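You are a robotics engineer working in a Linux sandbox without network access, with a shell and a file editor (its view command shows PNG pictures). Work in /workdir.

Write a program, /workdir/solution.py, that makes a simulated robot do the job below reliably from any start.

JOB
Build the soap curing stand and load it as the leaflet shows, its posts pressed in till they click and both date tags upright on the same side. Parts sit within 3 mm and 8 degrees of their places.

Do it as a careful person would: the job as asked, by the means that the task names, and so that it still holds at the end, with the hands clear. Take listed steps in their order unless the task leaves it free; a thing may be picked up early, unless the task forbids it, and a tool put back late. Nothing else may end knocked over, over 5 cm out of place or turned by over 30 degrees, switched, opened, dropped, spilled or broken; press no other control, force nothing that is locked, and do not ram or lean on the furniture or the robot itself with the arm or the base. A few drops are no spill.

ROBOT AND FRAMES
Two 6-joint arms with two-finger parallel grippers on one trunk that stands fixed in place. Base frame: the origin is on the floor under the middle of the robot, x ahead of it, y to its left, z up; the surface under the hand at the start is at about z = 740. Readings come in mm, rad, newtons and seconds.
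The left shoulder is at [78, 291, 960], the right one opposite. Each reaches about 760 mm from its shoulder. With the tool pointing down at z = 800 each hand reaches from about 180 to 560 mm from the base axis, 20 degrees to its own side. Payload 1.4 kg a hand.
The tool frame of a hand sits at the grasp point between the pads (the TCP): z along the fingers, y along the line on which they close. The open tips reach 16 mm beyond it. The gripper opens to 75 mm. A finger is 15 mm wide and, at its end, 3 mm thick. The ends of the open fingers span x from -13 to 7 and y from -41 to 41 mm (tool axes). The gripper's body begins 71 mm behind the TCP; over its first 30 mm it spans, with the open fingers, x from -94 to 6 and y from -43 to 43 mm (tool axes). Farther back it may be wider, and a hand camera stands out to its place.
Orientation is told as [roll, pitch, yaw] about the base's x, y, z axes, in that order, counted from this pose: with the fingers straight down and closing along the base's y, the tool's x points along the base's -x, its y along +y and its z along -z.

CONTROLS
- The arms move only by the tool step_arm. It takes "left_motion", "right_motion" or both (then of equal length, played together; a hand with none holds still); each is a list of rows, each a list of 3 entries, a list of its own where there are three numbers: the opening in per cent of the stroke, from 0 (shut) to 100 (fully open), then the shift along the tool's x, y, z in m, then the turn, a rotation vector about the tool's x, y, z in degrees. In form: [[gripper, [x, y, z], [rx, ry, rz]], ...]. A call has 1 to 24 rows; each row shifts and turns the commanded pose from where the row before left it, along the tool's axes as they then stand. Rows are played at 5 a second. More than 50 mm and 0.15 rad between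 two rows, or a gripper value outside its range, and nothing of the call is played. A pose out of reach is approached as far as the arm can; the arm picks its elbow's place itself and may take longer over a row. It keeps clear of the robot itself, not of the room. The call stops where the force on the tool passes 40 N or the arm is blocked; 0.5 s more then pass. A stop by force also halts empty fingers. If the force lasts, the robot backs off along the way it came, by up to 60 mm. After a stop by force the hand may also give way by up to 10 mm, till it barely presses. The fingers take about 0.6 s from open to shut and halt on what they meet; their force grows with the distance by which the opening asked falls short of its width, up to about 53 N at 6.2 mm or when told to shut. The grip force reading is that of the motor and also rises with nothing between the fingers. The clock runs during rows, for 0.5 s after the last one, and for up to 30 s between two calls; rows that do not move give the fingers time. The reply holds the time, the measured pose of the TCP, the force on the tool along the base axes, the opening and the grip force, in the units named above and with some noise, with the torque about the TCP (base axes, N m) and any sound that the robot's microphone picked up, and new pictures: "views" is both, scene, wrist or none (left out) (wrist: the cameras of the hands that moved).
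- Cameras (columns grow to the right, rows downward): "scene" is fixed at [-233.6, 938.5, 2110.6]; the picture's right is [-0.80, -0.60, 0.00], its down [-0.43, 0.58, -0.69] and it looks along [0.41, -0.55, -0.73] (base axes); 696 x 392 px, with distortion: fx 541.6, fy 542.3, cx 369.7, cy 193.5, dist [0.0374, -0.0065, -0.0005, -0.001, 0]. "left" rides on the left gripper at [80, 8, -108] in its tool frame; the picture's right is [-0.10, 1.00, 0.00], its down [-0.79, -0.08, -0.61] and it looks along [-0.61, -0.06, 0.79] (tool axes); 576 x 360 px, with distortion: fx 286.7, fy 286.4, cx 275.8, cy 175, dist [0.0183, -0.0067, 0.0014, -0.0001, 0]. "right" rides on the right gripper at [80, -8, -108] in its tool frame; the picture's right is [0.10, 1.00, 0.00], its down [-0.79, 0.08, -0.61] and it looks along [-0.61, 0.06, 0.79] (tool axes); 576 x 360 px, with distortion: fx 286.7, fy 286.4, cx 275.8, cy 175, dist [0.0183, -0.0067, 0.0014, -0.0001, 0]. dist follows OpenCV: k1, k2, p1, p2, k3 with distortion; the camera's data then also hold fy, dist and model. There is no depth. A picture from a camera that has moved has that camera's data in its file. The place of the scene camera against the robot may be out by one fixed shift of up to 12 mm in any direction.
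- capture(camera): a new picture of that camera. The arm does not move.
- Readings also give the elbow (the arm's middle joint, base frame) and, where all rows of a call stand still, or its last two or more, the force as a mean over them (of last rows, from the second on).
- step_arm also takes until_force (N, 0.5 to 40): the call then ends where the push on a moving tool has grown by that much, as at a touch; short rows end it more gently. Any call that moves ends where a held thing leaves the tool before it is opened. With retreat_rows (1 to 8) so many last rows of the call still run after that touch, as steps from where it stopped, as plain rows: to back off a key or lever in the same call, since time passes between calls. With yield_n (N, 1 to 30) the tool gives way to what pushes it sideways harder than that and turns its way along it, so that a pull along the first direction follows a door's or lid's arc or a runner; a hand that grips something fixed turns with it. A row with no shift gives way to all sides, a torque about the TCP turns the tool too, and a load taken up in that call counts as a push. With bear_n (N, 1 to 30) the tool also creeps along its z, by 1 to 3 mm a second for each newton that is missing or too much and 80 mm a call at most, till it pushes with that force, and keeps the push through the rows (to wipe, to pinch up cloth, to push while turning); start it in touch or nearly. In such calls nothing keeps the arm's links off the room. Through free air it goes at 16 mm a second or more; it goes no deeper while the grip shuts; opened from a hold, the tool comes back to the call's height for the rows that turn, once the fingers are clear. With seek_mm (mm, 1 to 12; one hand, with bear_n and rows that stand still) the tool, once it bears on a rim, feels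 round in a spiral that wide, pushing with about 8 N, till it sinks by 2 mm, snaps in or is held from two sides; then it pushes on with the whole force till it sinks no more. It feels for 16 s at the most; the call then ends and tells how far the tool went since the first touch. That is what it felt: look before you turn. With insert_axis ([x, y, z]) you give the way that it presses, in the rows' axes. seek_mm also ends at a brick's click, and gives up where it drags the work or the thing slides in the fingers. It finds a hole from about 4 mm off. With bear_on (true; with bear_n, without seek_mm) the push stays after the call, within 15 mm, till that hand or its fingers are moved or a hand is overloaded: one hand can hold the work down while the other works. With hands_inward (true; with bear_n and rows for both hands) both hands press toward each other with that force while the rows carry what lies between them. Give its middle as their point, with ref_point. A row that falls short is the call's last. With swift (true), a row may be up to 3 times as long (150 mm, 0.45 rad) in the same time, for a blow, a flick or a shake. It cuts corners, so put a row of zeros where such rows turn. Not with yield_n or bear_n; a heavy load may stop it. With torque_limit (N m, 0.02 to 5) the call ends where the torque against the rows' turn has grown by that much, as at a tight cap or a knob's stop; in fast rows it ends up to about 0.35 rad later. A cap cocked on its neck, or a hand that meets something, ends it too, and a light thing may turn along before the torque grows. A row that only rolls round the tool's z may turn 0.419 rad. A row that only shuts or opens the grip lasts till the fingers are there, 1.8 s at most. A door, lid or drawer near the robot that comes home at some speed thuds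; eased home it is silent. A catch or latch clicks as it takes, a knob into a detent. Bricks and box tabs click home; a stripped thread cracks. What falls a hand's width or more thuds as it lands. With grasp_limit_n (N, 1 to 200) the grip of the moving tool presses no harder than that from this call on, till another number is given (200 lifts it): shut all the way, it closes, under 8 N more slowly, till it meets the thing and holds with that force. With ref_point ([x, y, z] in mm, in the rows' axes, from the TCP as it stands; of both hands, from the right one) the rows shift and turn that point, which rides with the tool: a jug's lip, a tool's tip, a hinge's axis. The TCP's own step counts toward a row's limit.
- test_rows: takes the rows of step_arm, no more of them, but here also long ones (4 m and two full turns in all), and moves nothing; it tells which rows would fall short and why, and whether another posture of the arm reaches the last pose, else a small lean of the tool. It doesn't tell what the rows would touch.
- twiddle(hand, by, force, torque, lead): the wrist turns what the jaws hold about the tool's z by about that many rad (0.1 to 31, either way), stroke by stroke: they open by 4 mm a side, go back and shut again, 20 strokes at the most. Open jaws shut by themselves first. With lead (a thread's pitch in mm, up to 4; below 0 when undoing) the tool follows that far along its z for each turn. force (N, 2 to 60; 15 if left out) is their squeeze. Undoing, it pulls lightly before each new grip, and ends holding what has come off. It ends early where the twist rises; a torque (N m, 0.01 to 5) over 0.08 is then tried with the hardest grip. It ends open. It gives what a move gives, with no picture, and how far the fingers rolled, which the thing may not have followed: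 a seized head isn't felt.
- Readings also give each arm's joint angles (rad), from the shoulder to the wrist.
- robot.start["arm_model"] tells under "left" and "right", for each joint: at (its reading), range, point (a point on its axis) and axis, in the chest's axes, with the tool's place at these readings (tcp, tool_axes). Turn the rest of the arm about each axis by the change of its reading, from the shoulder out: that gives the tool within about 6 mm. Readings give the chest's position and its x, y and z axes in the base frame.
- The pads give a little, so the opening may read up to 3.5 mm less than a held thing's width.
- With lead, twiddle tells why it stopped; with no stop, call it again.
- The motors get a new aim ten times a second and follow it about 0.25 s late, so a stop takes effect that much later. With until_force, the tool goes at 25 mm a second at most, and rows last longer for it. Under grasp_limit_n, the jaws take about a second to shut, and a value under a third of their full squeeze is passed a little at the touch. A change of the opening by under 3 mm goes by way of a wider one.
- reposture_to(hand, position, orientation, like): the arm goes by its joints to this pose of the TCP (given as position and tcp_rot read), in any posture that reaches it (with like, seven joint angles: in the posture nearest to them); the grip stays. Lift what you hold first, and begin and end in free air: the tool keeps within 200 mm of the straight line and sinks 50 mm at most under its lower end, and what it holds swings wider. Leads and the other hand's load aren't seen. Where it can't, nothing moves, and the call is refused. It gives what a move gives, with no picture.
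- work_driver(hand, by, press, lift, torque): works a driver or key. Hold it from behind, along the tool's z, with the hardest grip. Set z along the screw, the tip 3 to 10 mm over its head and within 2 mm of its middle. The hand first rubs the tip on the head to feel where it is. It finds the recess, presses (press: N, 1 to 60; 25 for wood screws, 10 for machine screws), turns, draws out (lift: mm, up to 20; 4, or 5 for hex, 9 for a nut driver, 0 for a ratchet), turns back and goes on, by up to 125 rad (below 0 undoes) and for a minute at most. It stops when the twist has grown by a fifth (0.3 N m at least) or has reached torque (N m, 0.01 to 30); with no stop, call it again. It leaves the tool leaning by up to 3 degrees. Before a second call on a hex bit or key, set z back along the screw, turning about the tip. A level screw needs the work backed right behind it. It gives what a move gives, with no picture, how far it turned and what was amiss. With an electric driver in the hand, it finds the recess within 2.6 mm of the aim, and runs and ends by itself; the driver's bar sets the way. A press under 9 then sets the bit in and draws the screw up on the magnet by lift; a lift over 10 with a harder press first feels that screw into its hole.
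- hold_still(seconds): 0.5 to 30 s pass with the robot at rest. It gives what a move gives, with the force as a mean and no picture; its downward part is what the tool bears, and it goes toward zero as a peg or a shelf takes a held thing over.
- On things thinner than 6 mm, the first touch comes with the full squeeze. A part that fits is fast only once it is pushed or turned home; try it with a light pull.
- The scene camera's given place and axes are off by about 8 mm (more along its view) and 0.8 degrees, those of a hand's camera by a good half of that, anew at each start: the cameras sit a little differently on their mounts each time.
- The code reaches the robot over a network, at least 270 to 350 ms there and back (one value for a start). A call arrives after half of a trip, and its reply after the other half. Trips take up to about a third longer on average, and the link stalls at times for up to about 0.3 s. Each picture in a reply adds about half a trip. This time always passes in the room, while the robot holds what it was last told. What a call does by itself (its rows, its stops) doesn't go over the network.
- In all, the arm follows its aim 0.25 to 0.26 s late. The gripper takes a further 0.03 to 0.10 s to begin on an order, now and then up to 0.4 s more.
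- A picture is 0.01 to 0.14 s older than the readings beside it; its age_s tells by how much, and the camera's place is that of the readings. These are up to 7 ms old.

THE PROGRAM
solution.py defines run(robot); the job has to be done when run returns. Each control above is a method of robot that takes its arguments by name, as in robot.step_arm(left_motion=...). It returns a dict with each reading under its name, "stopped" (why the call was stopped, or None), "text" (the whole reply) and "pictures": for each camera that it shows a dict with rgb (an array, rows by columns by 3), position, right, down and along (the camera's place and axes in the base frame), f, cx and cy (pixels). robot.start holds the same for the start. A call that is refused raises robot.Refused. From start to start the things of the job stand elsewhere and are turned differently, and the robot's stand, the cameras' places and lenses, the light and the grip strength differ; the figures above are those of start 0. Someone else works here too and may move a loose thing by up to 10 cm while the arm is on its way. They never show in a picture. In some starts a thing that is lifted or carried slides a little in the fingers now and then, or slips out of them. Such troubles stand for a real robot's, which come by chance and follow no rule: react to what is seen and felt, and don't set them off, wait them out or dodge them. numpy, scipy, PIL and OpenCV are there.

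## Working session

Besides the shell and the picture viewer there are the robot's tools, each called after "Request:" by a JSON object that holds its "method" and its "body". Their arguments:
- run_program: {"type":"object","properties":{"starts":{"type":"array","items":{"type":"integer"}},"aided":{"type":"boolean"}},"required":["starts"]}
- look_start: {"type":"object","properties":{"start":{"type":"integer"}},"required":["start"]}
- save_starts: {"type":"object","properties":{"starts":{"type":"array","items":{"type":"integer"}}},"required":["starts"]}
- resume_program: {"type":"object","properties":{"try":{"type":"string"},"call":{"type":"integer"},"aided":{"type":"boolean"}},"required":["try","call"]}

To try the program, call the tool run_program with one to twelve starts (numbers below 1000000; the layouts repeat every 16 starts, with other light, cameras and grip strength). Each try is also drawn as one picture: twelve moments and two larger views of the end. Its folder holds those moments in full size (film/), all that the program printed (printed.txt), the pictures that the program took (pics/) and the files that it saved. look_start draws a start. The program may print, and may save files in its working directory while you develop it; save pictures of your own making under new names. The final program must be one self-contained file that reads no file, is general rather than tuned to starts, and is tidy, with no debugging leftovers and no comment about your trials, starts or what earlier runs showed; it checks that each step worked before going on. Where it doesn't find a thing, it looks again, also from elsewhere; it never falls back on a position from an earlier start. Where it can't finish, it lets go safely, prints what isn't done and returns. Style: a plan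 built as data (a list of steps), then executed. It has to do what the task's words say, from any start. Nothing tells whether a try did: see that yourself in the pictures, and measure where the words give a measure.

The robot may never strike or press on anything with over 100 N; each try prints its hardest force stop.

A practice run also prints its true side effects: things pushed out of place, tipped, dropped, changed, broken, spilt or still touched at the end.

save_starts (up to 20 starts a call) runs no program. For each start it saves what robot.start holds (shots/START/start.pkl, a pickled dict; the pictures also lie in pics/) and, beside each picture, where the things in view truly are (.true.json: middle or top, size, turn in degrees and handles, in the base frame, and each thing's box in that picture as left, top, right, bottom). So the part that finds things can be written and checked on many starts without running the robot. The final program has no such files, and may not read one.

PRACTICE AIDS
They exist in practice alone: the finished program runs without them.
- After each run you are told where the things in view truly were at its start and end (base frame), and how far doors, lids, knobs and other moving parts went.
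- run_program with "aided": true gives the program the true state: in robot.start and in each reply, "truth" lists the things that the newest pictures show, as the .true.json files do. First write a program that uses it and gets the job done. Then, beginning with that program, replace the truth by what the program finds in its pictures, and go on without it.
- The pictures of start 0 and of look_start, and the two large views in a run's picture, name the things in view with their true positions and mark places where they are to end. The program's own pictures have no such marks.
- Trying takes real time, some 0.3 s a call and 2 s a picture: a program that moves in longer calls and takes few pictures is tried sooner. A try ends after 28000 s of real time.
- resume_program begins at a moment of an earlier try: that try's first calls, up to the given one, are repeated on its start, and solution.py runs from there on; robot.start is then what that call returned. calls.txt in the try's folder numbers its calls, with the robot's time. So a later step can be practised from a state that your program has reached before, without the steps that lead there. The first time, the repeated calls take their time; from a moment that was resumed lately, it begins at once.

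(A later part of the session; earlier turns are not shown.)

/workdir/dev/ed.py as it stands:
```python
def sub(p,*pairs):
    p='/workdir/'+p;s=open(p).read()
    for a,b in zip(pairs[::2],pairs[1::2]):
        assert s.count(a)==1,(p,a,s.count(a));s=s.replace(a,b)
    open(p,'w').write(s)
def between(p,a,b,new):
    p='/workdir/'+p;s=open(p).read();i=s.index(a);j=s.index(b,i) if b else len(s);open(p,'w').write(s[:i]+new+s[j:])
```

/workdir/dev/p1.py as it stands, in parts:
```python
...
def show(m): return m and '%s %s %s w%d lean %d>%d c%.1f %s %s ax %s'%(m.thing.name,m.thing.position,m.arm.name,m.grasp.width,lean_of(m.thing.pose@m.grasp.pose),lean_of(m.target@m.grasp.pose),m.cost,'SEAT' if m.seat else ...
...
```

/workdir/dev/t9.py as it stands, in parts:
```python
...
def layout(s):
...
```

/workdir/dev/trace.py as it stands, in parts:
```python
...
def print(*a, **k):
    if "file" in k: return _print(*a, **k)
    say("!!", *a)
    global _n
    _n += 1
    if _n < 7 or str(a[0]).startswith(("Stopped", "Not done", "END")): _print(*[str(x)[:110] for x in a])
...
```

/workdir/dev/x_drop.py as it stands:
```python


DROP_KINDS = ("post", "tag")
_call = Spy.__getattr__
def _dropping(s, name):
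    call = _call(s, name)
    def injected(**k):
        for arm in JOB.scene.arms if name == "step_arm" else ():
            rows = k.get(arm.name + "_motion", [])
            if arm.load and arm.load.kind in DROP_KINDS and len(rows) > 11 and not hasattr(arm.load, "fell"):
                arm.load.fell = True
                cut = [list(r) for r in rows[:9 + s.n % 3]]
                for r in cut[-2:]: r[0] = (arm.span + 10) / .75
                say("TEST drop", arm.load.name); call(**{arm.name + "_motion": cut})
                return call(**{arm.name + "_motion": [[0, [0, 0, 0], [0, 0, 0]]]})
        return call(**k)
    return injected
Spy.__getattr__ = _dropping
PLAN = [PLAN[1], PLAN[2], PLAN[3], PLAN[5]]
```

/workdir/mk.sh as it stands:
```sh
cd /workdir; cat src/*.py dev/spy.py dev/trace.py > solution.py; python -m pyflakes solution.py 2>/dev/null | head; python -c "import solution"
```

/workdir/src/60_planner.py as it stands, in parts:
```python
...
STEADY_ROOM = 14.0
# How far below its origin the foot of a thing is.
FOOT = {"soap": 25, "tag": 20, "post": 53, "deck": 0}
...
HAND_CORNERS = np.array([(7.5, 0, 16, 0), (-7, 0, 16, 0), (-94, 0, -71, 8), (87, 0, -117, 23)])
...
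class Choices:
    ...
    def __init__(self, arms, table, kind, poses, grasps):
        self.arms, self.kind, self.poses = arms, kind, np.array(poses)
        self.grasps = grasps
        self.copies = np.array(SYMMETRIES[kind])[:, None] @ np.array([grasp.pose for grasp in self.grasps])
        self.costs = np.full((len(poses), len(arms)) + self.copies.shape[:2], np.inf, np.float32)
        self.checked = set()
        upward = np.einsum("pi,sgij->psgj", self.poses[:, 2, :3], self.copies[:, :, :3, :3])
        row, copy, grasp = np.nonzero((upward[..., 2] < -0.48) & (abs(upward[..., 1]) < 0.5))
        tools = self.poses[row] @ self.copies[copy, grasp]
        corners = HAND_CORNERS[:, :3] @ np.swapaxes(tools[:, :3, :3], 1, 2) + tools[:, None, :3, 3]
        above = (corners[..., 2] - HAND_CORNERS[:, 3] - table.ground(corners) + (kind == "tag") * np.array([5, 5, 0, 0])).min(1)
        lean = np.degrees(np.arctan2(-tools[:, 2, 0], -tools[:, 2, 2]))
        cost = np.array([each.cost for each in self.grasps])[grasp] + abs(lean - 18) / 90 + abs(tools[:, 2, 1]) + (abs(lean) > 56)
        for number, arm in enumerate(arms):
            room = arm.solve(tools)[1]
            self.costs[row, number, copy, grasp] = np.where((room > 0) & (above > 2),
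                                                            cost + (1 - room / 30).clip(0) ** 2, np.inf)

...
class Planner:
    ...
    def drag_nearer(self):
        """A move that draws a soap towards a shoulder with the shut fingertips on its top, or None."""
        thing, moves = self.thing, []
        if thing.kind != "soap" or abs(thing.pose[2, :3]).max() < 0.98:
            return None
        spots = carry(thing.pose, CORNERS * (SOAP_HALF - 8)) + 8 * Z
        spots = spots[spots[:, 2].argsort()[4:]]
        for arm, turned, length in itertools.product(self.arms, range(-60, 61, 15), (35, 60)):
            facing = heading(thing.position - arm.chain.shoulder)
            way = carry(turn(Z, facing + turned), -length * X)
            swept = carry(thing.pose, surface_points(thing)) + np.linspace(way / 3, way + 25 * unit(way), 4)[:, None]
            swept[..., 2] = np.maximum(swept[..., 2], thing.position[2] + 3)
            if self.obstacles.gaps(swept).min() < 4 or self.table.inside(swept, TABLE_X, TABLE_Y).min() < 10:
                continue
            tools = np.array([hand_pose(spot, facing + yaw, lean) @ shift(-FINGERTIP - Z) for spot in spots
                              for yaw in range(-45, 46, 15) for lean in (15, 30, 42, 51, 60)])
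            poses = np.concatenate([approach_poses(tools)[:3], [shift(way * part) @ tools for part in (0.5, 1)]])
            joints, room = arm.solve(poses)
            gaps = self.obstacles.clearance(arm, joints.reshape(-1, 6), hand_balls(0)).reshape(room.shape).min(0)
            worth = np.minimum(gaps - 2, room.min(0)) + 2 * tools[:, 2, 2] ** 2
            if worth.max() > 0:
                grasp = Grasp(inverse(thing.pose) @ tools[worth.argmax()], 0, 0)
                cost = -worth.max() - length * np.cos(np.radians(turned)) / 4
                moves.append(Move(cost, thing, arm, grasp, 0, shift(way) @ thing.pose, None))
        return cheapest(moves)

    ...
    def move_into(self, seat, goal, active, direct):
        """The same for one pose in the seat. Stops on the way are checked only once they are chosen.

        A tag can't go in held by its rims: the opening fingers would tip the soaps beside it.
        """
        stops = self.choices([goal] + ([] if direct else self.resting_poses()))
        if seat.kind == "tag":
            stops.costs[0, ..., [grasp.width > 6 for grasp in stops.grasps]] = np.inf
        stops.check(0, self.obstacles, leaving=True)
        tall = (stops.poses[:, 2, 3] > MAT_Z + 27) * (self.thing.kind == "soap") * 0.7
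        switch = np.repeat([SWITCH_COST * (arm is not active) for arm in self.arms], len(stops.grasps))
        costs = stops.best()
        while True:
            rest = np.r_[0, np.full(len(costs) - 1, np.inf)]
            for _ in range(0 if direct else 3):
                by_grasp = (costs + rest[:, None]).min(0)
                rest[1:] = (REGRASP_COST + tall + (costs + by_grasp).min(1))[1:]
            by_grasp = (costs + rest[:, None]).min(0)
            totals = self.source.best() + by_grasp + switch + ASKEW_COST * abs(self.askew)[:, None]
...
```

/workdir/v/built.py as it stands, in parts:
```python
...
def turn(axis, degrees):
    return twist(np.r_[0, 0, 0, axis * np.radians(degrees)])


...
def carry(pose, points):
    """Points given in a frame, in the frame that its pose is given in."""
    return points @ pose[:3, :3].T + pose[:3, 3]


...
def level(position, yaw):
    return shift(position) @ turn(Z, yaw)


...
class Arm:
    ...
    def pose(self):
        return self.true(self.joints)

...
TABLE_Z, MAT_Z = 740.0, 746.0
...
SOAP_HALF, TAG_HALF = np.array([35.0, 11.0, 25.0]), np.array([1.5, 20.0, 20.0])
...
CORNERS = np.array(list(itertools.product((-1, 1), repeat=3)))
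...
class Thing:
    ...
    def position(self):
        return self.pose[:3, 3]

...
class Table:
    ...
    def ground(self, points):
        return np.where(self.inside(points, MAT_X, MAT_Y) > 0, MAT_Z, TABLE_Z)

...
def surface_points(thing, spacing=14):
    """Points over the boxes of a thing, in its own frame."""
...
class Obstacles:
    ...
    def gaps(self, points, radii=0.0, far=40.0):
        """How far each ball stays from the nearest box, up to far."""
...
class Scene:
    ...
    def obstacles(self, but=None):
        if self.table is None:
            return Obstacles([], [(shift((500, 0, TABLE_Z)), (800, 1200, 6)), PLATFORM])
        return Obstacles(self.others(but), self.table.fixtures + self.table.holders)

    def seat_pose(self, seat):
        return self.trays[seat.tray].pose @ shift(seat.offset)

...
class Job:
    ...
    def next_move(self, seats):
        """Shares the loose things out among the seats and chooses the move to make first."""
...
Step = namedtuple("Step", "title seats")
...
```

```bash
cd /workdir/dev; cat > e1.py <<'EOF'
from ed import *
sub('src/60_planner.py',
'''        above = (corners[..., 2] - HAND_CORNERS[:, 3] - table.ground(corners) + (kind == "tag") * np.array([5, 5, 0, 0])).min(1)
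''','''        tips_may_touch = (kind in ("tag", "post")) * np.array([5, 5, 0, 0])
        above = (corners[..., 2] - HAND_CORNERS[:, 3] - table.ground(corners) + tips_may_touch).min(1)
''',
'''        """The same for one pose in the seat. Stops on the way are checked only once they are chosen.

        A tag can't go in held by its rims: the opening fingers would tip the soaps beside it.
        """
''','''        """The same for one pose in the seat. Stops on the way are checked only once they are chosen."""
''',
'''        if seat.kind == "tag":
            stops.costs[0, ..., [grasp.width > 6 for grasp in stops.grasps]] = np.inf
''','',
'''        tall = (stops.poses[:, 2, 3] > MAT_Z + 27) * (self.thing.kind == "soap") * 0.7
''','''        height, risk = SHAKY.get(self.thing.kind, (0, 0))
        tall = (stops.poses[:, 2, 3] > MAT_Z + height) * risk
''',
'''# How far below its origin''','''# A thing set down with its middle more than so high above the mat may topple, which costs so much.
SHAKY = {"soap": (27, 0.7), "tag": (10, 8.0)}
# How far below its origin''',
'''        """A move that draws a soap towards a shoulder with the shut fingertips on its top, or None."""
        thing, moves = self.thing, []
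        if thing.kind != "soap" or abs(thing.pose[2, :3]).max() < 0.98:
            return None
        spots = carry(thing.pose, CORNERS * (SOAP_HALF - 8)) + 8 * Z
        spots = spots[spots[:, 2].argsort()[4:]]
''','''        """A move that draws a soap or a flat tag towards a shoulder with the shut fingertips on its top, or None."""
        thing, moves, upright = self.thing, [], abs(self.thing.pose[2, :3])
        if {"soap": upright.max(), "tag": upright[0]}.get(thing.kind, 0) < 0.98:
            return None
        half = thing.shape.boxes[0][1]
        spots = carry(thing.pose, CORNERS * (half - 8 * (upright < 0.5)))
        spots = spots[spots[:, 2].argsort()[4:]]
''',
'''np.maximum(swept[..., 2], thing.position[2] + 3)''','''np.maximum(swept[..., 2], max(thing.position[2], MAT_Z) + 3)''')
EOF
python e1.py; cat > x_tag.py <<'EOF'
DROP_KINDS = ("tag",)
PLAN = [Step("two", FULL[0].seats[2:4]), FULL[1]]
EOF
sed -i 's/^PLAN = \[PLAN\[1\].*/FULL = PLAN\nPLAN = [PLAN[1], PLAN[2], PLAN[3], PLAN[5]]/' x_drop.py
cat > p2.py <<'EOF'
from t9 import *
from p1 import show
rng=np.random.default_rng(int(sys.argv[2]))
J=layout(int(sys.argv[1]));sc=J.scene;sc.inspect=lambda t:0
for seat in PLAN[0].seats:
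    t=[t for t in sc.things if not t.seat and (t.kind,t.colour)==seat[:2]][0];t.seat=seat;t.pose=sc.seat_pose(seat)
t=[t for t in sc.things if t.colour=='blue'][0];home=t.position.copy();seat=PLAN[1].seats[0]
for k in range(int(sys.argv[3])):
    while True:
        at=home+(sc.seat_pose(seat)[:3,3]-home)*rng.uniform(0,.6)+rng.normal(0,30,3);at[2]=sc.table.ground(at)+1.5
        t.pose=level(at,rng.uniform(0,360))@turn(Y,90);t.seat=None
        if sc.obstacles(t).gaps(carry(t.pose,surface_points(t))+6*Z).min()>3: break
    print('--',at)
    for n in range(5):
        t0=time.process_time()
        try: m=J.next_move([seat])
        except Trouble as e: print(e);break
        print('  ',show(m),'%.0fs'%(time.process_time()-t0),flush=True);m.thing.pose=m.target
        if m.seat: break
EOF
(timeout 500 python p2.py 0 1 5 > ../v/o1.txt &  timeout 500 python p2.py 10 2 5 > ../v/o2.txt; wait); cat ../v/o1.txt ../v/o2.txt
```

```text
-- [ 390.52 -335.54  747.5 ]
   blue tag [ 390.52 -335.54  747.5 ] right w40 lean 14>14 c14.4 STAGE [ 429.  -462.   747.5] ax [0. 1. 0.] 31s
   blue tag [ 429.  -462.   747.5] right w40 lean -38>56 c7.1 SEAT [499.12 -72.   783.97] ax [-0.08  0.    1.  ] 25s
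-- [ 458.57 -346.99  747.5 ]
   blue tag [ 458.57 -346.99  747.5 ] right w40 lean 14>14 c14.5 STAGE [ 429.  -462.   747.5] ax [0. 1. 0.] 43s
   blue tag [ 429.  -462.   747.5] right w40 lean -38>56 c7.1 SEAT [499.12 -72.   783.97] ax [-0.08  0.    1.  ] 26s
-- [ 398.46 -399.32  747.5 ]
   blue tag [ 398.46 -399.32  747.5 ] right w40 lean 14>14 c14.4 STAGE [ 429.  -462.   747.5] ax [0. 1. 0.] 20s
   blue tag [ 429.  -462.   747.5] right w40 lean -38>56 c7.1 SEAT [499.12 -72.   783.97] ax [-0.08  0.    1.  ] 27s
-- [ 390.64 -376.49  747.5 ]
   blue tag [ 390.64 -376.49  747.5 ] right w40 lean 14>14 c14.4 STAGE [ 429.  -462.   747.5] ax [0. 1. 0.] 44s
   blue tag [ 429.  -462.   747.5] right w40 lean -38>56 c7.1 SEAT [499.12 -72.   783.97] ax [-0.08  0.    1.  ] 26s
-- [ 447.17 -344.57  747.5 ]
   blue tag [ 447.17 -344.57  747.5 ] right w40 lean 14>14 c14.4 STAGE [ 414.  -357.   747.5] ax [-0. -1.  0.] 42s
   blue tag [ 414.  -357.   747.5] right w40 lean -38>56 c7.2 SEAT [499.12 -72.   783.97] ax [-0.08  0.    1.  ] 25s
-- [ 472.07 -257.25  747.5 ]
   blue tag [ 472.07 -257.25  747.5 ] right w40 lean 15>15 c14.4 STAGE [ 479.  -382.   747.5] ax [0. 1. 0.] 13s
   blue tag [ 479.  -382.   747.5] right w40 lean -38>56 c7.1 SEAT [549.12 -22.   783.97] ax [-0.08  0.    1.  ] 5s
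-- [ 361.16 -424.14  741.5 ]
   blue tag [ 361.16 -424.14  741.5 ] right w40 lean 38>38 c14.8 STAGE [ 524.  -412.   747.5] ax [-0.26  0.97  0.  ] 6s
   blue tag [ 524.  -412.   747.5] right w40 lean -38>56 c7.1 SEAT [549.12 -22.   783.97] ax [-0.08  0.    1.  ] 5s
-- [ 446.01 -231.17  747.5 ]
   blue tag [ 446.01 -231.17  747.5 ] right w40 lean 14>14 c14.4 STAGE [ 524.  -412.   747.5] ax [-0.26  0.97  0.  ] 13s
   blue tag [ 524.  -412.   747.5] right w40 lean -38>56 c7.1 SEAT [549.12 -22.   783.97] ax [-0.08  0.    1.  ] 5s
-- [ 453.27 -246.56  747.5 ]
   blue tag [ 453.27 -246.56  747.5 ] right w40 lean 15>15 c14.4 STAGE [ 479.  -382.   747.5] ax [0. 1. 0.] 13s
   blue tag [ 479.  -382.   747.5] right w40 lean -38>56 c7.1 SEAT [549.12 -22.   783.97] ax [-0.08  0.    1.  ] 5s
-- [ 489.32 -279.29  747.5 ]
   blue tag [ 489.32 -279.29  747.5 ] right w40 lean 14>14 c14.4 STAGE [ 524.  -412.   747.5] ax [-0.26  0.97  0.  ] 6s
   blue tag [ 524.  -412.   747.5] right w40 lean -38>56 c7.1 SEAT [549.12 -22.   783.97] ax [-0.08  0.    1.  ] 5s
```

```bash
cd /workdir; sh mk.sh; cat dev/x_drop.py dev/x_tag.py >> solution.py; python -c "import solution; print(solution.PLAN)" | cut -c1-200
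```

```text
[Step(title='two', seats=[Seat(kind='soap', colour='charcoal', tray='base', offset=(0, 36.05, np.float64(43.0))), Seat(kind='soap', colour='clay', tray='base', offset=(0, -36.05, np.float64(43.0)))]),
```

Request:
{"method": "run_program", "body": {"starts": [48,58,53,55], "aided": true}}

```text
start 48: the program ran to its end; ended at 342 s after 140 calls; force stops 0; side effects: none; picture: runs/025_start48/film.png
truly, at the start (base frame, mm): curing stand base middle [536.0, -72.0, 761.0], turned -90.0 degrees; upper deck middle [396.0, -72.0, 775.0], turned -90.0 degrees; fresh charcoal soap middle [398.0, -339.0, 771.0], turned 89.0 degrees; fresh clay soap middle [553.0, 154.0, 771.0], turned 106.0 degrees; fresh charcoal soap middle [725.0, -335.0, 765.0], turned 139.0 degrees; fresh clay soap middle [368.0, 386.0, 768.0], turned -18.0 degrees; fresh charcoal soap middle [692.0, 231.0, 765.0], turned 63.0 degrees; fresh clay soap middle [387.0, -520.0, 765.0], turned -85.0 degrees; fresh rose soap middle [430.0, 229.0, 771.0], turned 135.0 degrees; fresh honey soap middle [517.0, -306.0, 771.0], turned 156.0 degrees; fresh rose soap middle [544.0, 402.0, 765.0], turned 72.0 degrees; fresh honey soap middle [521.0, -475.0, 771.0], turned 178.0 degrees; fresh rose soap middle [504.0, 246.0, 771.0], turned 168.0 degrees; fresh honey soap middle [418.0, -279.0, 771.0], turned -98.0 degrees; blue date tag middle [348.0, -422.0, 766.0], turned -90.0 degrees; orange date tag middle [348.0, -332.0, 766.0], turned -90.0 degrees
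truly, at the end (base frame, mm): curing stand base middle [536.0, -72.0, 761.0], turned -90.0 degrees; upper deck middle [396.0, -72.0, 775.0], turned -90.0 degrees; fresh charcoal soap middle [536.0, -36.0, 789.0], turned 88.0 degrees; fresh clay soap middle [553.0, 154.0, 771.0], turned 106.0 degrees; fresh charcoal soap middle [725.0, -335.0, 765.0], turned 139.0 degrees; fresh clay soap middle [368.0, 386.0, 768.0], turned -18.0 degrees; fresh charcoal soap middle [692.0, 231.0, 765.0], turned 63.0 degrees; fresh clay soap middle [537.0, -109.0, 789.0], turned -90.0 degrees; fresh rose soap middle [430.0, 229.0, 771.0], turned 135.0 degrees; fresh honey soap middle [517.0, -306.0, 771.0], turned 156.0 degrees; fresh rose soap middle [544.0, 402.0, 765.0], turned 72.0 degrees; fresh honey soap middle [521.0, -475.0, 771.0], turned 178.0 degrees; fresh rose soap middle [504.0, 246.0, 771.0], turned 168.0 degrees; fresh honey soap middle [418.0, -279.0, 771.0], turned -98.0 degrees; blue date tag middle [500.0, -72.0, 784.0], turned -90.0 degrees; orange date tag middle [348.0, -332.0, 766.0], turned -90.0 degrees
Trying again: the blue tag slipped out of the fingers
END calls 140 cpu 90 troubles 1 seated 3

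start 58: the program ran to its end; ended at 630 s after 255 calls; force stops 2, the hardest at 42 N; side effects: cr post0 on the floor; cr post1 on the floor; cr tag1 on the floor; picture: runs/025_start58/film.png
truly, at the start (base frame, mm): curing stand base middle [586.0, -22.0, 761.0], turned -90.0 degrees; upper deck middle [446.0, -22.0, 775.0], turned -90.0 degrees; fresh charcoal soap middle [513.0, -320.0, 771.0], turned 2.0 degrees; fresh clay soap middle [548.0, 345.0, 771.0], turned -1.0 degrees; fresh charcoal soap middle [552.0, -418.0, 771.0], turned -85.0 degrees; fresh clay soap middle [475.0, 343.0, 771.0], turned 139.0 degrees; fresh charcoal soap middle [613.0, 373.0, 771.0], turned 94.0 degrees; fresh clay soap middle [443.0, -287.0, 771.0], turned 174.0 degrees; fresh rose soap middle [472.0, 437.0, 768.0], turned 14.0 degrees; fresh honey soap middle [734.0, -312.0, 765.0], turned 68.0 degrees; fresh rose soap middle [625.0, 214.0, 771.0], turned -46.0 degrees; fresh honey soap middle [456.0, -517.0, 765.0], turned 43.0 degrees; fresh rose soap middle [486.0, 213.0, 771.0], turned -90.0 degrees; fresh honey soap middle [661.0, -427.0, 765.0], turned -7.0 degrees; blue date tag middle [398.0, -372.0, 766.0], turned -90.0 degrees; orange date tag middle [398.0, -282.0, 766.0], turned -90.0 degrees
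truly, at the end (base frame, mm): curing stand base middle [567.0, -39.0, 761.0], turned -92.0 degrees; upper deck middle [434.0, -34.0, 775.0], turned -91.0 degrees; fresh charcoal soap middle [492.0, -330.0, 771.0], turned 0.0 degrees; fresh clay soap middle [543.0, 328.0, 771.0], turned -3.0 degrees; fresh charcoal soap middle [534.0, -465.0, 757.0], turned 94.0 degrees; fresh clay soap middle [471.0, 328.0, 771.0], turned 137.0 degrees; fresh charcoal soap middle [568.0, -4.0, 789.0], turned 88.0 degrees; fresh clay soap middle [566.0, -85.0, 786.0], turned 88.0 degrees; fresh rose soap middle [472.0, 448.0, 765.0], turned 14.0 degrees; fresh honey soap middle [734.0, -312.0, 765.0], turned 68.0 degrees; fresh rose soap middle [613.0, 195.0, 771.0], turned -45.0 degrees; fresh honey soap middle [456.0, -517.0, 765.0], turned 43.0 degrees; fresh rose soap middle [477.0, 201.0, 771.0], turned -92.0 degrees; fresh honey soap middle [661.0, -427.0, 765.0], turned -7.0 degrees; blue date tag middle [531.0, -38.0, 784.0], turned -92.0 degrees; corner post middle [393.0, 209.0, 802.0], turned -98.0 degrees
Trying again: the blue tag slipped out of the fingers
Trying again: the fingers met something at the blue tag
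Trying again: the fingers met something at the blue tag
Trying again: the fingers met something at the blue tag
Trying again: the blue tag slipped out of the fingers
Trying again: the blue tag slipped out of the fingers
END calls 255 cpu 129 troubles 6 seated 3

start 53: the program ran to its end; ended at 602 s after 183 calls; force stops 0; side effects: none; picture: runs/025_start53/film.png
truly, at the start (base frame, mm): curing stand base middle [536.0, -122.0, 761.0], turned -90.0 degrees; upper deck middle [396.0, -122.0, 775.0], turned -90.0 degrees; fresh charcoal soap middle [418.0, -448.0, 771.0], turned 70.0 degrees; fresh clay soap middle [535.0, 167.0, 771.0], turned 97.0 degrees; fresh charcoal soap middle [436.0, -357.0, 771.0], turned -90.0 degrees; fresh clay soap middle [474.0, 300.0, 771.0], turned 85.0 degrees; fresh charcoal soap middle [415.0, 174.0, 771.0], turned -73.0 degrees; fresh clay soap middle [463.0, -532.0, 771.0], turned -64.0 degrees; fresh rose soap middle [493.0, 233.0, 771.0], turned 72.0 degrees; fresh honey soap middle [300.0, -526.0, 765.0], turned 174.0 degrees; fresh rose soap middle [434.0, 394.0, 765.0], turned 86.0 degrees; fresh honey soap middle [563.0, -441.0, 771.0], turned 97.0 degrees; fresh rose soap middle [630.0, 329.0, 751.0], turned 5.0 degrees; fresh honey soap middle [553.0, -524.0, 771.0], turned 62.0 degrees; blue date tag middle [348.0, -472.0, 766.0], turned -90.0 degrees; orange date tag middle [348.0, -382.0, 766.0], turned -90.0 degrees
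truly, at the end (base frame, mm): curing stand base middle [536.0, -122.0, 761.0], turned -90.0 degrees; upper deck middle [396.0, -122.0, 775.0], turned -90.0 degrees; fresh charcoal soap middle [418.0, -448.0, 771.0], turned 70.0 degrees; fresh clay soap middle [535.0, 167.0, 771.0], turned 97.0 degrees; fresh charcoal soap middle [537.0, -86.0, 789.0], turned -90.0 degrees; fresh clay soap middle [474.0, 300.0, 771.0], turned 85.0 degrees; fresh charcoal soap middle [415.0, 174.0, 771.0], turned -73.0 degrees; fresh clay soap middle [537.0, -158.0, 789.0], turned -90.0 degrees; fresh rose soap middle [493.0, 233.0, 771.0], turned 72.0 degrees; fresh honey soap middle [300.0, -526.0, 765.0], turned 174.0 degrees; fresh rose soap middle [434.0, 394.0, 765.0], turned 86.0 degrees; fresh honey soap middle [563.0, -441.0, 771.0], turned 97.0 degrees; fresh rose soap middle [630.0, 329.0, 751.0], turned 5.0 degrees; fresh honey soap middle [553.0, -524.0, 771.0], turned 62.0 degrees; blue date tag middle [362.0, -408.0, 765.0], turned -169.0 degrees; orange date tag middle [348.0, -382.0, 766.0], turned -90.0 degrees
Trying again: the blue tag slipped out of the fingers
Trying again: the blue tag can't be taken
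Trying again: the blue tag can't be taken
Trying again: the blue tag can't be taken
Trying again: the blue tag can't be taken
Trying again: the blue tag can't be taken
Stopped: too many tries have failed
Not done: put the blue tag into the base
END calls 183 cpu 190 troubles 18 seated 2

start 55: the program ran to its end; ended at 255 s after 118 calls; force stops 0; side effects: none; picture: runs/025_start55/film.png
truly, at the start (base frame, mm): curing stand base middle [486.0, -122.0, 761.0], turned -90.0 degrees; upper deck middle [346.0, -122.0, 775.0], turned -90.0 degrees; fresh charcoal soap middle [519.0, -590.0, 765.0], turned 53.0 degrees; fresh clay soap middle [419.0, 292.0, 771.0], turned 170.0 degrees; fresh charcoal soap middle [386.0, -357.0, 771.0], turned -90.0 degrees; fresh clay soap middle [345.0, 399.0, 765.0], turned -153.0 degrees; fresh charcoal soap middle [500.0, 220.0, 771.0], turned -72.0 degrees; fresh clay soap middle [488.0, -340.0, 771.0], turned -67.0 degrees; fresh rose soap middle [497.0, 289.0, 771.0], turned 70.0 degrees; fresh honey soap middle [564.0, -410.0, 769.0], turned 67.0 degrees; fresh rose soap middle [624.0, 253.0, 765.0], turned -62.0 degrees; fresh honey soap middle [473.0, -469.0, 771.0], turned -59.0 degrees; fresh rose soap middle [565.0, 146.0, 765.0], turned 3.0 degrees; fresh honey soap middle [318.0, -544.0, 771.0], turned 94.0 degrees; blue date tag middle [298.0, -472.0, 766.0], turned -90.0 degrees; orange date tag middle [298.0, -382.0, 766.0], turned -90.0 degrees
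truly, at the end (base frame, mm): curing stand base middle [486.0, -122.0, 761.0], turned -90.0 degrees; upper deck middle [346.0, -122.0, 775.0], turned -90.0 degrees; fresh charcoal soap middle [519.0, -590.0, 765.0], turned 53.0 degrees; fresh clay soap middle [419.0, 292.0, 771.0], turned 170.0 degrees; fresh charcoal soap middle [485.0, -87.0, 789.0], turned -90.0 degrees; fresh clay soap middle [345.0, 399.0, 765.0], turned -153.0 degrees; fresh charcoal soap middle [500.0, 220.0, 771.0], turned -72.0 degrees; fresh clay soap middle [486.0, -159.0, 789.0], turned -90.0 degrees; fresh rose soap middle [497.0, 289.0, 771.0], turned 70.0 degrees; fresh honey soap middle [565.0, -410.0, 769.0], turned 67.0 degrees; fresh rose soap middle [624.0, 253.0, 765.0], turned -62.0 degrees; fresh honey soap middle [473.0, -469.0, 771.0], turned -59.0 degrees; fresh rose soap middle [565.0, 146.0, 765.0], turned 3.0 degrees; fresh honey soap middle [318.0, -544.0, 771.0], turned 94.0 degrees; blue date tag middle [450.0, -121.0, 784.0], turned 90.0 degrees; orange date tag middle [298.0, -382.0, 766.0], turned -90.0 degrees
Trying again: the blue tag slipped out of the fingers
END calls 118 cpu 30 troubles 1 seated 3
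```

View /workdir/runs/025_start58/film.png

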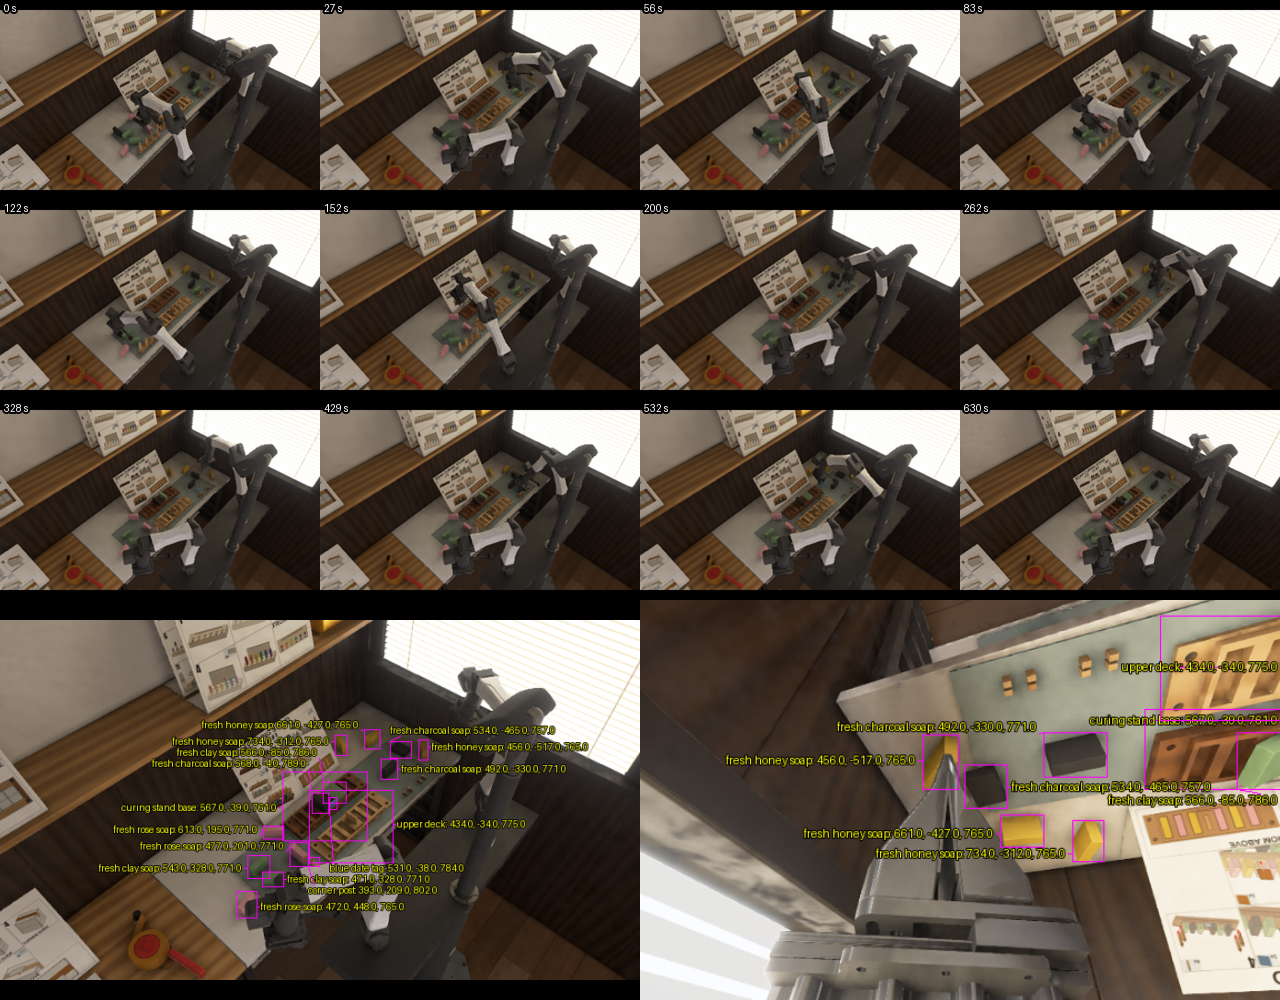

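```bash
cd /workdir; awk '/TEST drop/{f=1} f' runs/025_start58/log.txt | cut -c1-170 | head -150
```

```text
TEST drop blue tag
   #90 t211/206/26 r n11  [ 440.  -306.8  929.6] F [-3.3 -0.3  0. ] w 12.0 0.1  thud
   #91 t212/207/26 r n1  [ 440.4 -306.4  930. ] F [ 1.  -0.3  0.5] w 0.0 5.1  
!! Trying again: the blue tag slipped out of the fingers
  MISLAY blue tag [ 437.  -306.8  908. ]
   #92 t214/209/26 r n9  [ 438.3 -321.5  961.9] F [-4.7  1.9 -1.7] w 0.0 5.4  
   #93 picture right
   #94 t221/213/26 r n24  [ 431.  -346.7  956.3] F [-1.5  0.1 -1.2] w 0.0 5.5  
   #95 t222/214/26 r n3  [ 436.2 -345.4  957.4] F [ 3.  -0.7  1.2] w 0.0 5.2  
   #96 picture right
   #97 t227/217/26 r n17  [ 354.5 -281.5  943.7] F [ 0.1 -0.5 -0.9] w 0.0 5.4  
   #98 picture right
  STOCK [('deck', 2), ('honey ', 1), ('charco', 1), ('charco', 1), ('orange', 0), ('blue t', 'L')]
  FOUND [('blue tag', [433.0, -295.0, 748.0], [-1.0, 0.06, -0.01], False)] lost []
MOVE blue tag [ 433.  -295.1  748.1] right w40 lean 14>15 askew 0 cost 14.5 STAGE [ 448.1 -322.6  747.5]
   #99 t249/250/46 r n9  [ 431.7 -301.6  825.5] F [0.7 0.7 0.8] w 49.7 0.1  
   #100 picture right
  confirm blue tag [ 0.4 -0.2 -0.1 -0.2 -0.4  0.2] share 0.84 n59
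   #101 t253/254/46 r n13 until=18 [ 436.  -294.   765.9] F [-0.7 -0.8  4.3] w 49.9 0.1  
   #102 t254/255/46 r n3  [ 435.2 -294.6  763.6] F [-2.   0.6 21.5] w 49.4 0.1  
   #103 t256/258/46 r n1 grasp=40 [ 437.9 -297.8  763.1] F [-1.3 -0.8 21. ] w 38.9 33.1  
   #104 t258/260/46 r n4  [ 436.6 -295.5  781.4] F [ 1.2  0.2 -1.4] w 39.0 33.8  
   #105 t262/263/46 r n18  [ 445.8 -319.3  791.4] F [-0.1 -0.3  1.1] w 39.0 33.6  
   #106 picture right
  load [-0.3  1.2  1.3  0.3 -0.2 -0.1] share 0.88 n78 rel [-1.9  2.1 28.6  0.3 -0.3 -0.2]
   #107 t265/265/46 r n7  [ 446.6 -320.2  768.5] F [-0.1 -0.4  1.3] w 39.0 33.4  
  sunk to 3 [-0.4  1.3  5.4  0.4 -0.2 -0.4]
   #108 t266/267/46 r n2  [ 446.4 -320.   763.9] F [-2.7  1.1  5.8] w 39.0 33.8  
  sunk to -3 [-0.5  1.5  0.9  0.4 -0.2 -0.3]
   #109 t269/268/46 r n1  [ 446.4 -320.2  765. ] F [-0.1  0.   0.1] w 48.0 0.1  
   #110 t271/269/46 r n5  [ 447.  -324.5  795.9] F [-2.3  0.4  0.1] w 48.0 0.1  
   #111 picture right
  confirm blue tag [-0.7 -0.9  1.5  0.6  0.1 -0.5] share 0.94 n66
MOVE blue tag [ 446.9 -322.   749. ] right w40 lean -37>56 askew 0 cost 6.7 SEAT [548.2 -22.6 784. ]
   #112 t279/277/50 r n14  [ 441.  -290.5  816.8] F [-0.2 -0.6  0.9] w 49.9 0.0  
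   #113 picture right
  confirm blue tag [-0.3  1.5  0.1 -0.   0.   0.1] share 0.92 n66
   #114 t282/280/50 r n12 until=18 [ 441.9 -307.9  764.8] F [0.  2.7 9.9] w 50.1 0.2  
   #115 t284/282/50 r n5  [ 441.4 -298.6  792.6] F [-0.2 -0.1 -1.6] w 49.8 0.1  
!! Trying again: the fingers met something at the blue tag
MOVE blue tag [ 446.6 -320.5  749.2] right w40 lean -37>56 askew 0 cost 7.4 SEAT [548.2 -22.6 784. ]
   #116 t289/288/54 r n3  [ 441.4 -290.1  816.6] F [-0.3  0.  -0.7] w 49.8 0.1  
   #117 picture right
  confirm blue tag [ 0.4  1.   0.3  0.  -0.  -0.1] share 0.93 n66
   #118 t293/291/54 r n12 until=18 [ 440.6 -306.1  765.5] F [1.2 1.5 5.1] w 49.7 0.0  
   #119 t295/292/54 r n5  [ 440.5 -295.4  796.8] F [ 2.7  0.1 -1.5] w 49.7 0.2  
!! Trying again: the fingers met something at the blue tag
MOVE blue tag [ 447.1 -319.5  749.5] right w40 lean -37>56 askew 0 cost 8.2 SEAT [548.2 -22.6 784. ]
   #120 t300/301/58 r n2  [ 441.5 -288.7  815.6] F [ 0.2 -0.3 -1.6] w 49.7 0.1  
   #121 picture right
  confirm blue tag [-0.   0.6  0.   0.   0.   0.3] share 0.92 n66
   #122 t304/303/58 r n12 until=18 [ 440.5 -304.8  764.9] F [1.3 1.7 5.1] w 50.1 0.0  
   #123 t306/305/58 r n5  [ 441.2 -294.9  793.7] F [-0.3 -0.7 -0.9] w 50.0 0.1  
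!! Trying again: the fingers met something at the blue tag
MOVE blue tag [ 447.1 -318.9  749.5] right w40 lean -37>56 askew 0 cost 9.0 SEAT [548.2 -22.6 784. ]
   #124 t311/311/62 r n2  [ 441.1 -287.7  816.6] F [-0.5 -0.1 -1. ] w 50.0 0.1  
   #125 picture right
  confirm blue tag [ 0.1 -0.1  0.2 -0.   0.  -0.1] share 0.91 n66
   #126 t315/313/62 r n12 until=18 [ 441.9 -306.1  765.4] F [-1.2  1.2  3.2] w 49.5 0.0  
   #127 t316/314/62 r n1 until=18 [ 442.4 -306.   764.3] F [ 3.6  4.3 11.5] w 49.8 0.1  
   #128 t317/316/62 r n4  [ 440.4 -307.   762. ] F [-2.   5.  28.4] w 49.6 0.0  
   #129 t318/317/62 r n1 grasp=40 [ 443.2 -306.3  766.8] F [3.3 1.8 9.6] w 37.1 0.3 stopped in row 1 (right hand): the force on the tool passed its limit at 40 N (the rea
   #130 t320/318/62 r n4  [ 440.  -307.7  787.3] F [-0.5 -1.  -0.9] w 0.1 25.1  
!! Trying again: the blue tag slipped out of the fingers
  MISLAY blue tag [ 446.3 -319.8  775.7]
   #131 t326/321/62 r n24  [ 440.3 -329.   943. ] F [ 4.5 -1.  -0.5] w 0.1 25.1  
   #132 t327/321/62 r n3  [ 446.2 -335.7  961.9] F [-0.1  0.  -1.2] w 0.1 25.4  
   #133 picture right
   #134 t333/325/62 r n24  [ 439.1 -360.6  959.2] F [-2.  -1.1 -1.9] w 0.1 25.0  
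   #135 t335/325/62 r n3  [ 444.4 -359.1  959.9] F [ 2.2 -0.2  0. ] w 0.1 24.9  
   #136 picture right
   #137 t340/328/62 r n17  [ 364.2 -293.6  943.8] F [1.9 0.8 0.5] w 0.1 24.5  
   #138 picture right
  STOCK [('deck', 1), ('honey ', 1), ('honey ', 1), ('charco', 0), ('charco', 0), ('orange', 1), ('blue t', 'L')]
  FOUND [('blue tag', [445.0, -321.0, 748.0], [-1.0, -0.03, -0.05], False)] lost []
MOVE blue tag [ 444.9 -321.2  748.1] right w40 lean 18>14 askew 0 cost 15.4 STAGE [ 448.1 -322.6  747.5]
   #139 t365/359/84 r n13  [ 444.1 -313.9  824.3] F [-2.9  0.4  0.6] w 56.5 0.0  
   #140 picture right
  confirm blue tag [ 2.1 -1.4  0.1  0.6  0.4 -0. ] share 0.89 n66
   #141 t369/362/84 r n12 until=18 [ 447.2 -326.7  766.2] F [-0.3  0.5  2. ] w 56.5 0.1  
   #142 t370/363/84 r n3  [ 446.5 -326.1  763.3] F [ 1.2  2.  18.4] w 56.3 0.1  
   #143 t373/365/84 r n1 grasp=40 [ 440.  -324.3  762.4] F [-2.6  0.3 16.8] w 39.0 34.5  
   #144 t374/367/84 r n4  [ 444.4 -326.4  780.9] F [ 0.5 -0.6 -0.8] w 39.0 33.6  
   #145 t380/371/84 r n24  [ 439.  -319.9  881. ] F [-3.7  0.2 -0.8] w 39.0 33.8  
   #146 t382/373/84 r n7  [ 450.4 -321.5  794.5] F [-1.9  0.1  1.2] w 39.0 33.9  
   #147 picture right
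  load [ 0.5  1.3  2.2 -0.2  0.7 -1.1] share 0.71 n78 rel [ 0.6  1.1 31.5 -0.5  0.5 -2.1]
   #148 t385/376/84 r n8  [ 451.1 -321.2  769.5] F [ 0.2 -0.9  1. ] w 39.0 33.5  
  sunk to 3 [ 1.9  1.1  6.5 -0.3  0.3 -1.8]
   #149 t386/377/84 r n2  [ 450.9 -320.9  764.2] F [-3.4 -0.1  7. ] w 39.0 33.4  
  sunk to -3 [ 1.8  1.4  1.2 -0.3  0.3 -1.8]
   #150 t388/379/84 r n1  [ 451.9 -321.4  765.3] F [ 0.8 -0.1  0.4] w 48.2 0.0  
   #151 t390/380/84 r n5  [ 447.7 -323.1  795.7] F [ 0.8  0.5 -1.3] w 48.2 0.1  
   #152 picture right
  confirm blue tag [ 0.3 -0.4  1.4  0.4 -0.2 -3.1] share 0.95 n66
MOVE blue tag [ 450.1 -321.6  748.9] right w40 lean 38>38 askew 0 cost 15.6 STAGE [ 448.1 -322.6  747.5]
   #153 t398/389/89 r n9  [ 425.2 -345.9  826.6] F [-0.6  0.6  0.8] w 62.1 0.0  
   #154 picture right
  confirm blue tag [-1.4 -0.8 -0.5 -0.1 -0.   0.1] share 0.97 n66
   #155 t402/391/89 r n13 until=18 [ 438.4 -331.2  767.7] F [-2.   1.2  0.9] w 62.1 0.0  
   #156 t403/392/89 r n3  [ 439.  -330.7  766.2] F [-9.5 -0.3 15.5] w 61.6 0.0  
   #157 t405/394/89 r n1 grasp=40 [ 443.1 -332.   766.2] F [-3.5 -0.6  9.8] w 38.9 33.1  
   #158 t407/396/89 r n4  [ 439.  -331.7  787. ] F [ 0.1 -0.9 -2.6] w 38.9 33.4  
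   #159 t408/397/89 r n2  [ 438.8 -333.9  793.3] F [-1.5  0.6 -0.9] w 38.9 33.0  
   #160 picture right
  load [-0.   0.2  1.3 -0.8  1.  -0.9] share 0.74 n78 rel [ 0.6 -0.9 27.4 -1.2  0.9 -1.3]
   #161 t411/399/89 r n7  [ 437.9 -334.1  771.3] F [-0.2  0.1  1.7] w 38.9 32.9  
  sunk to 3 [ 0.3 -1.   5.  -1.2  0.9 -1.2]
   #162 t413/400/89 r n2  [ 438.9 -333.   766.6] F [-0.8 -0.2  4.9] w 38.9 33.0  
  sunk to -3 [ 1.5  0.2  0.4 -0.8  0.5 -1. ]
   #163 t415/402/89 r n1  [ 439.2 -332.7  767.1] F [-0.4  0.4  3. ] w 48.1 0.0  
   #164 t416/403/89 r n5  [ 430.6 -343.1  797. ] F [ 0.3  0.  -2.8] w 48.1 0.0  
   #165 picture right
  confirm blue tag [ 0.3 -1.2  1.8  0.3 -0.2 -3.2] share 0.96 n66
MOVE blue tag [ 449.9 -323.7  749.3] right w40 lean 38>38 askew 0 cost 15.5 STAGE [ 448.1 -322.6  747.5]
   #166 t423/411/93 r n3  [ 426.  -346.9  823.9] F [ 0.5 -0.2 -1.7] w 62.0 0.1  
   #167 picture right
  confirm blue tag [-0.7  0.3 -0.3 -0.   0.  -0.1] share 0.98 n66
   #168 t427/413/94 r n12 until=18 [ 437.7 -332.1  771.9] F [-1.  -1.   1.5] w 62.0 0.0  
   #169 t429/414/94 r n4  [ 438.7 -332.1  766.2] F [-8.6  0.2 16.2] w 61.3 0.0  
   #170 t431/416/94 r n1 grasp=40 [ 443.  -333.3  766.3] F [-2.3 -1.3 10.3] w 39.1 33.1  
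   #171 t432/418/94 r n4  [ 439.2 -333.1  786.7] F [-0.1  0.  -2.8] w 39.1 33.4  
   #172 t434/418/94 r n2  [ 438.  -334.1  794.2] F [ 1.3 -0.1 -1.7] w 39.1 33.7  
   #173 picture right
  load [ 0.9  1.1  1.5 -0.7  1.1 -0.8] share 0.71 n78 rel [ 0.7 -0.2 27.9 -1.4  0.9 -1.3]
   #174 t437/421/94 r n8  [ 437.9 -333.7  770.2] F [0.  1.2 1.5] w 39.1 33.4  
  sunk to 3 [ 1.3  0.1  4.1 -1.4  0.8 -1.1]
   #175 t438/422/94 r n2  [ 438.8 -332.2  766.4] F [-3.4  0.   9.2] w 39.1 32.9  
  sunk to -3 [ 2.3  1.8  0.4 -0.7  0.5 -0.8]
   #176 t440/424/94 r n1  [ 439.9 -332.7  767.2] F [0.2 0.4 2.3] w 48.1 0.1  
   #177 t441/425/94 r n5  [ 430.  -342.3  796.3] F [ 1.1  0.  -3.5] w 48.1 0.1  
   #178 picture right
  confirm blue tag [ 0.7 -1.4  1.4  0.3 -0.3 -3.7] share 0.97 n66
MOVE blue tag [ 451.2 -322.3  748.9] right w40 lean 38>38 askew 0 cost 15.5 STAGE [ 448.1 -322.6  747.5]
   #179 t448/432/98 r n3  [ 427.9 -344.2  824.5] F [ 0.5 -0.3 -1.7] w 62.2 0.0  
   #180 picture right
  confirm blue tag [-1.1  0.1  0.1 -0.1  0.1 -0.1] share 0.99 n66
   #181 t452/435/98 r n12 until=18 [ 438.  -332.3  772. ] F [-0.8  0.1  2.4] w 62.2 0.0  
   #182 t453/436/98 r n4  [ 439.9 -331.5  766. ] F [-7.7 -0.6 16.9] w 61.6 0.1  
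   #183 t455/438/98 r n1 grasp=40 [ 444.2 -330.1  766.7] F [-0.3 -2.3  8.4] w 38.9 36.7  
   #184 t457/439/98 r n4  [ 440.5 -330.9  787. ] F [-1.7  0.5 -2.5] w 38.9 36.7  
   #185 t458/440/98 r n2  [ 438.9 -334.   793. ] F [ 0.3 -0.1 -1.9] w 38.9 36.4  
   #186 picture right
  load [-1.5 -1.3  0.7 -1.1  1.3 -0. ] share 0.82 n78 rel [-1.1 -2.3 26.1 -1.7  1.2 -0.6]
   #187 t461/443/98 r n7  [ 437.9 -334.3  770. ] F [ 0.5 -0.2  1. ] w 38.9 36.7  
  sunk to 3 [-1.1 -2.8  3.1 -1.7  1.  -0.4]
   #188 t462/444/98 r n2  [ 439.4 -332.7  766.8] F [-3.1  0.3  6.2] w 38.9 36.4  
  sunk to -3 [ 0.6 -1.  -0.  -0.9  0.6 -0.1]
   #189 t464/445/98 r n1  [ 439.7 -332.7  767.1] F [-0.2  0.1  0.5] w 47.8 0.1  
   #190 t466/446/98 r n5  [ 431.2 -342.4  797.9] F [ 0.7  0.4 -1.5] w 47.8 0.0  
```

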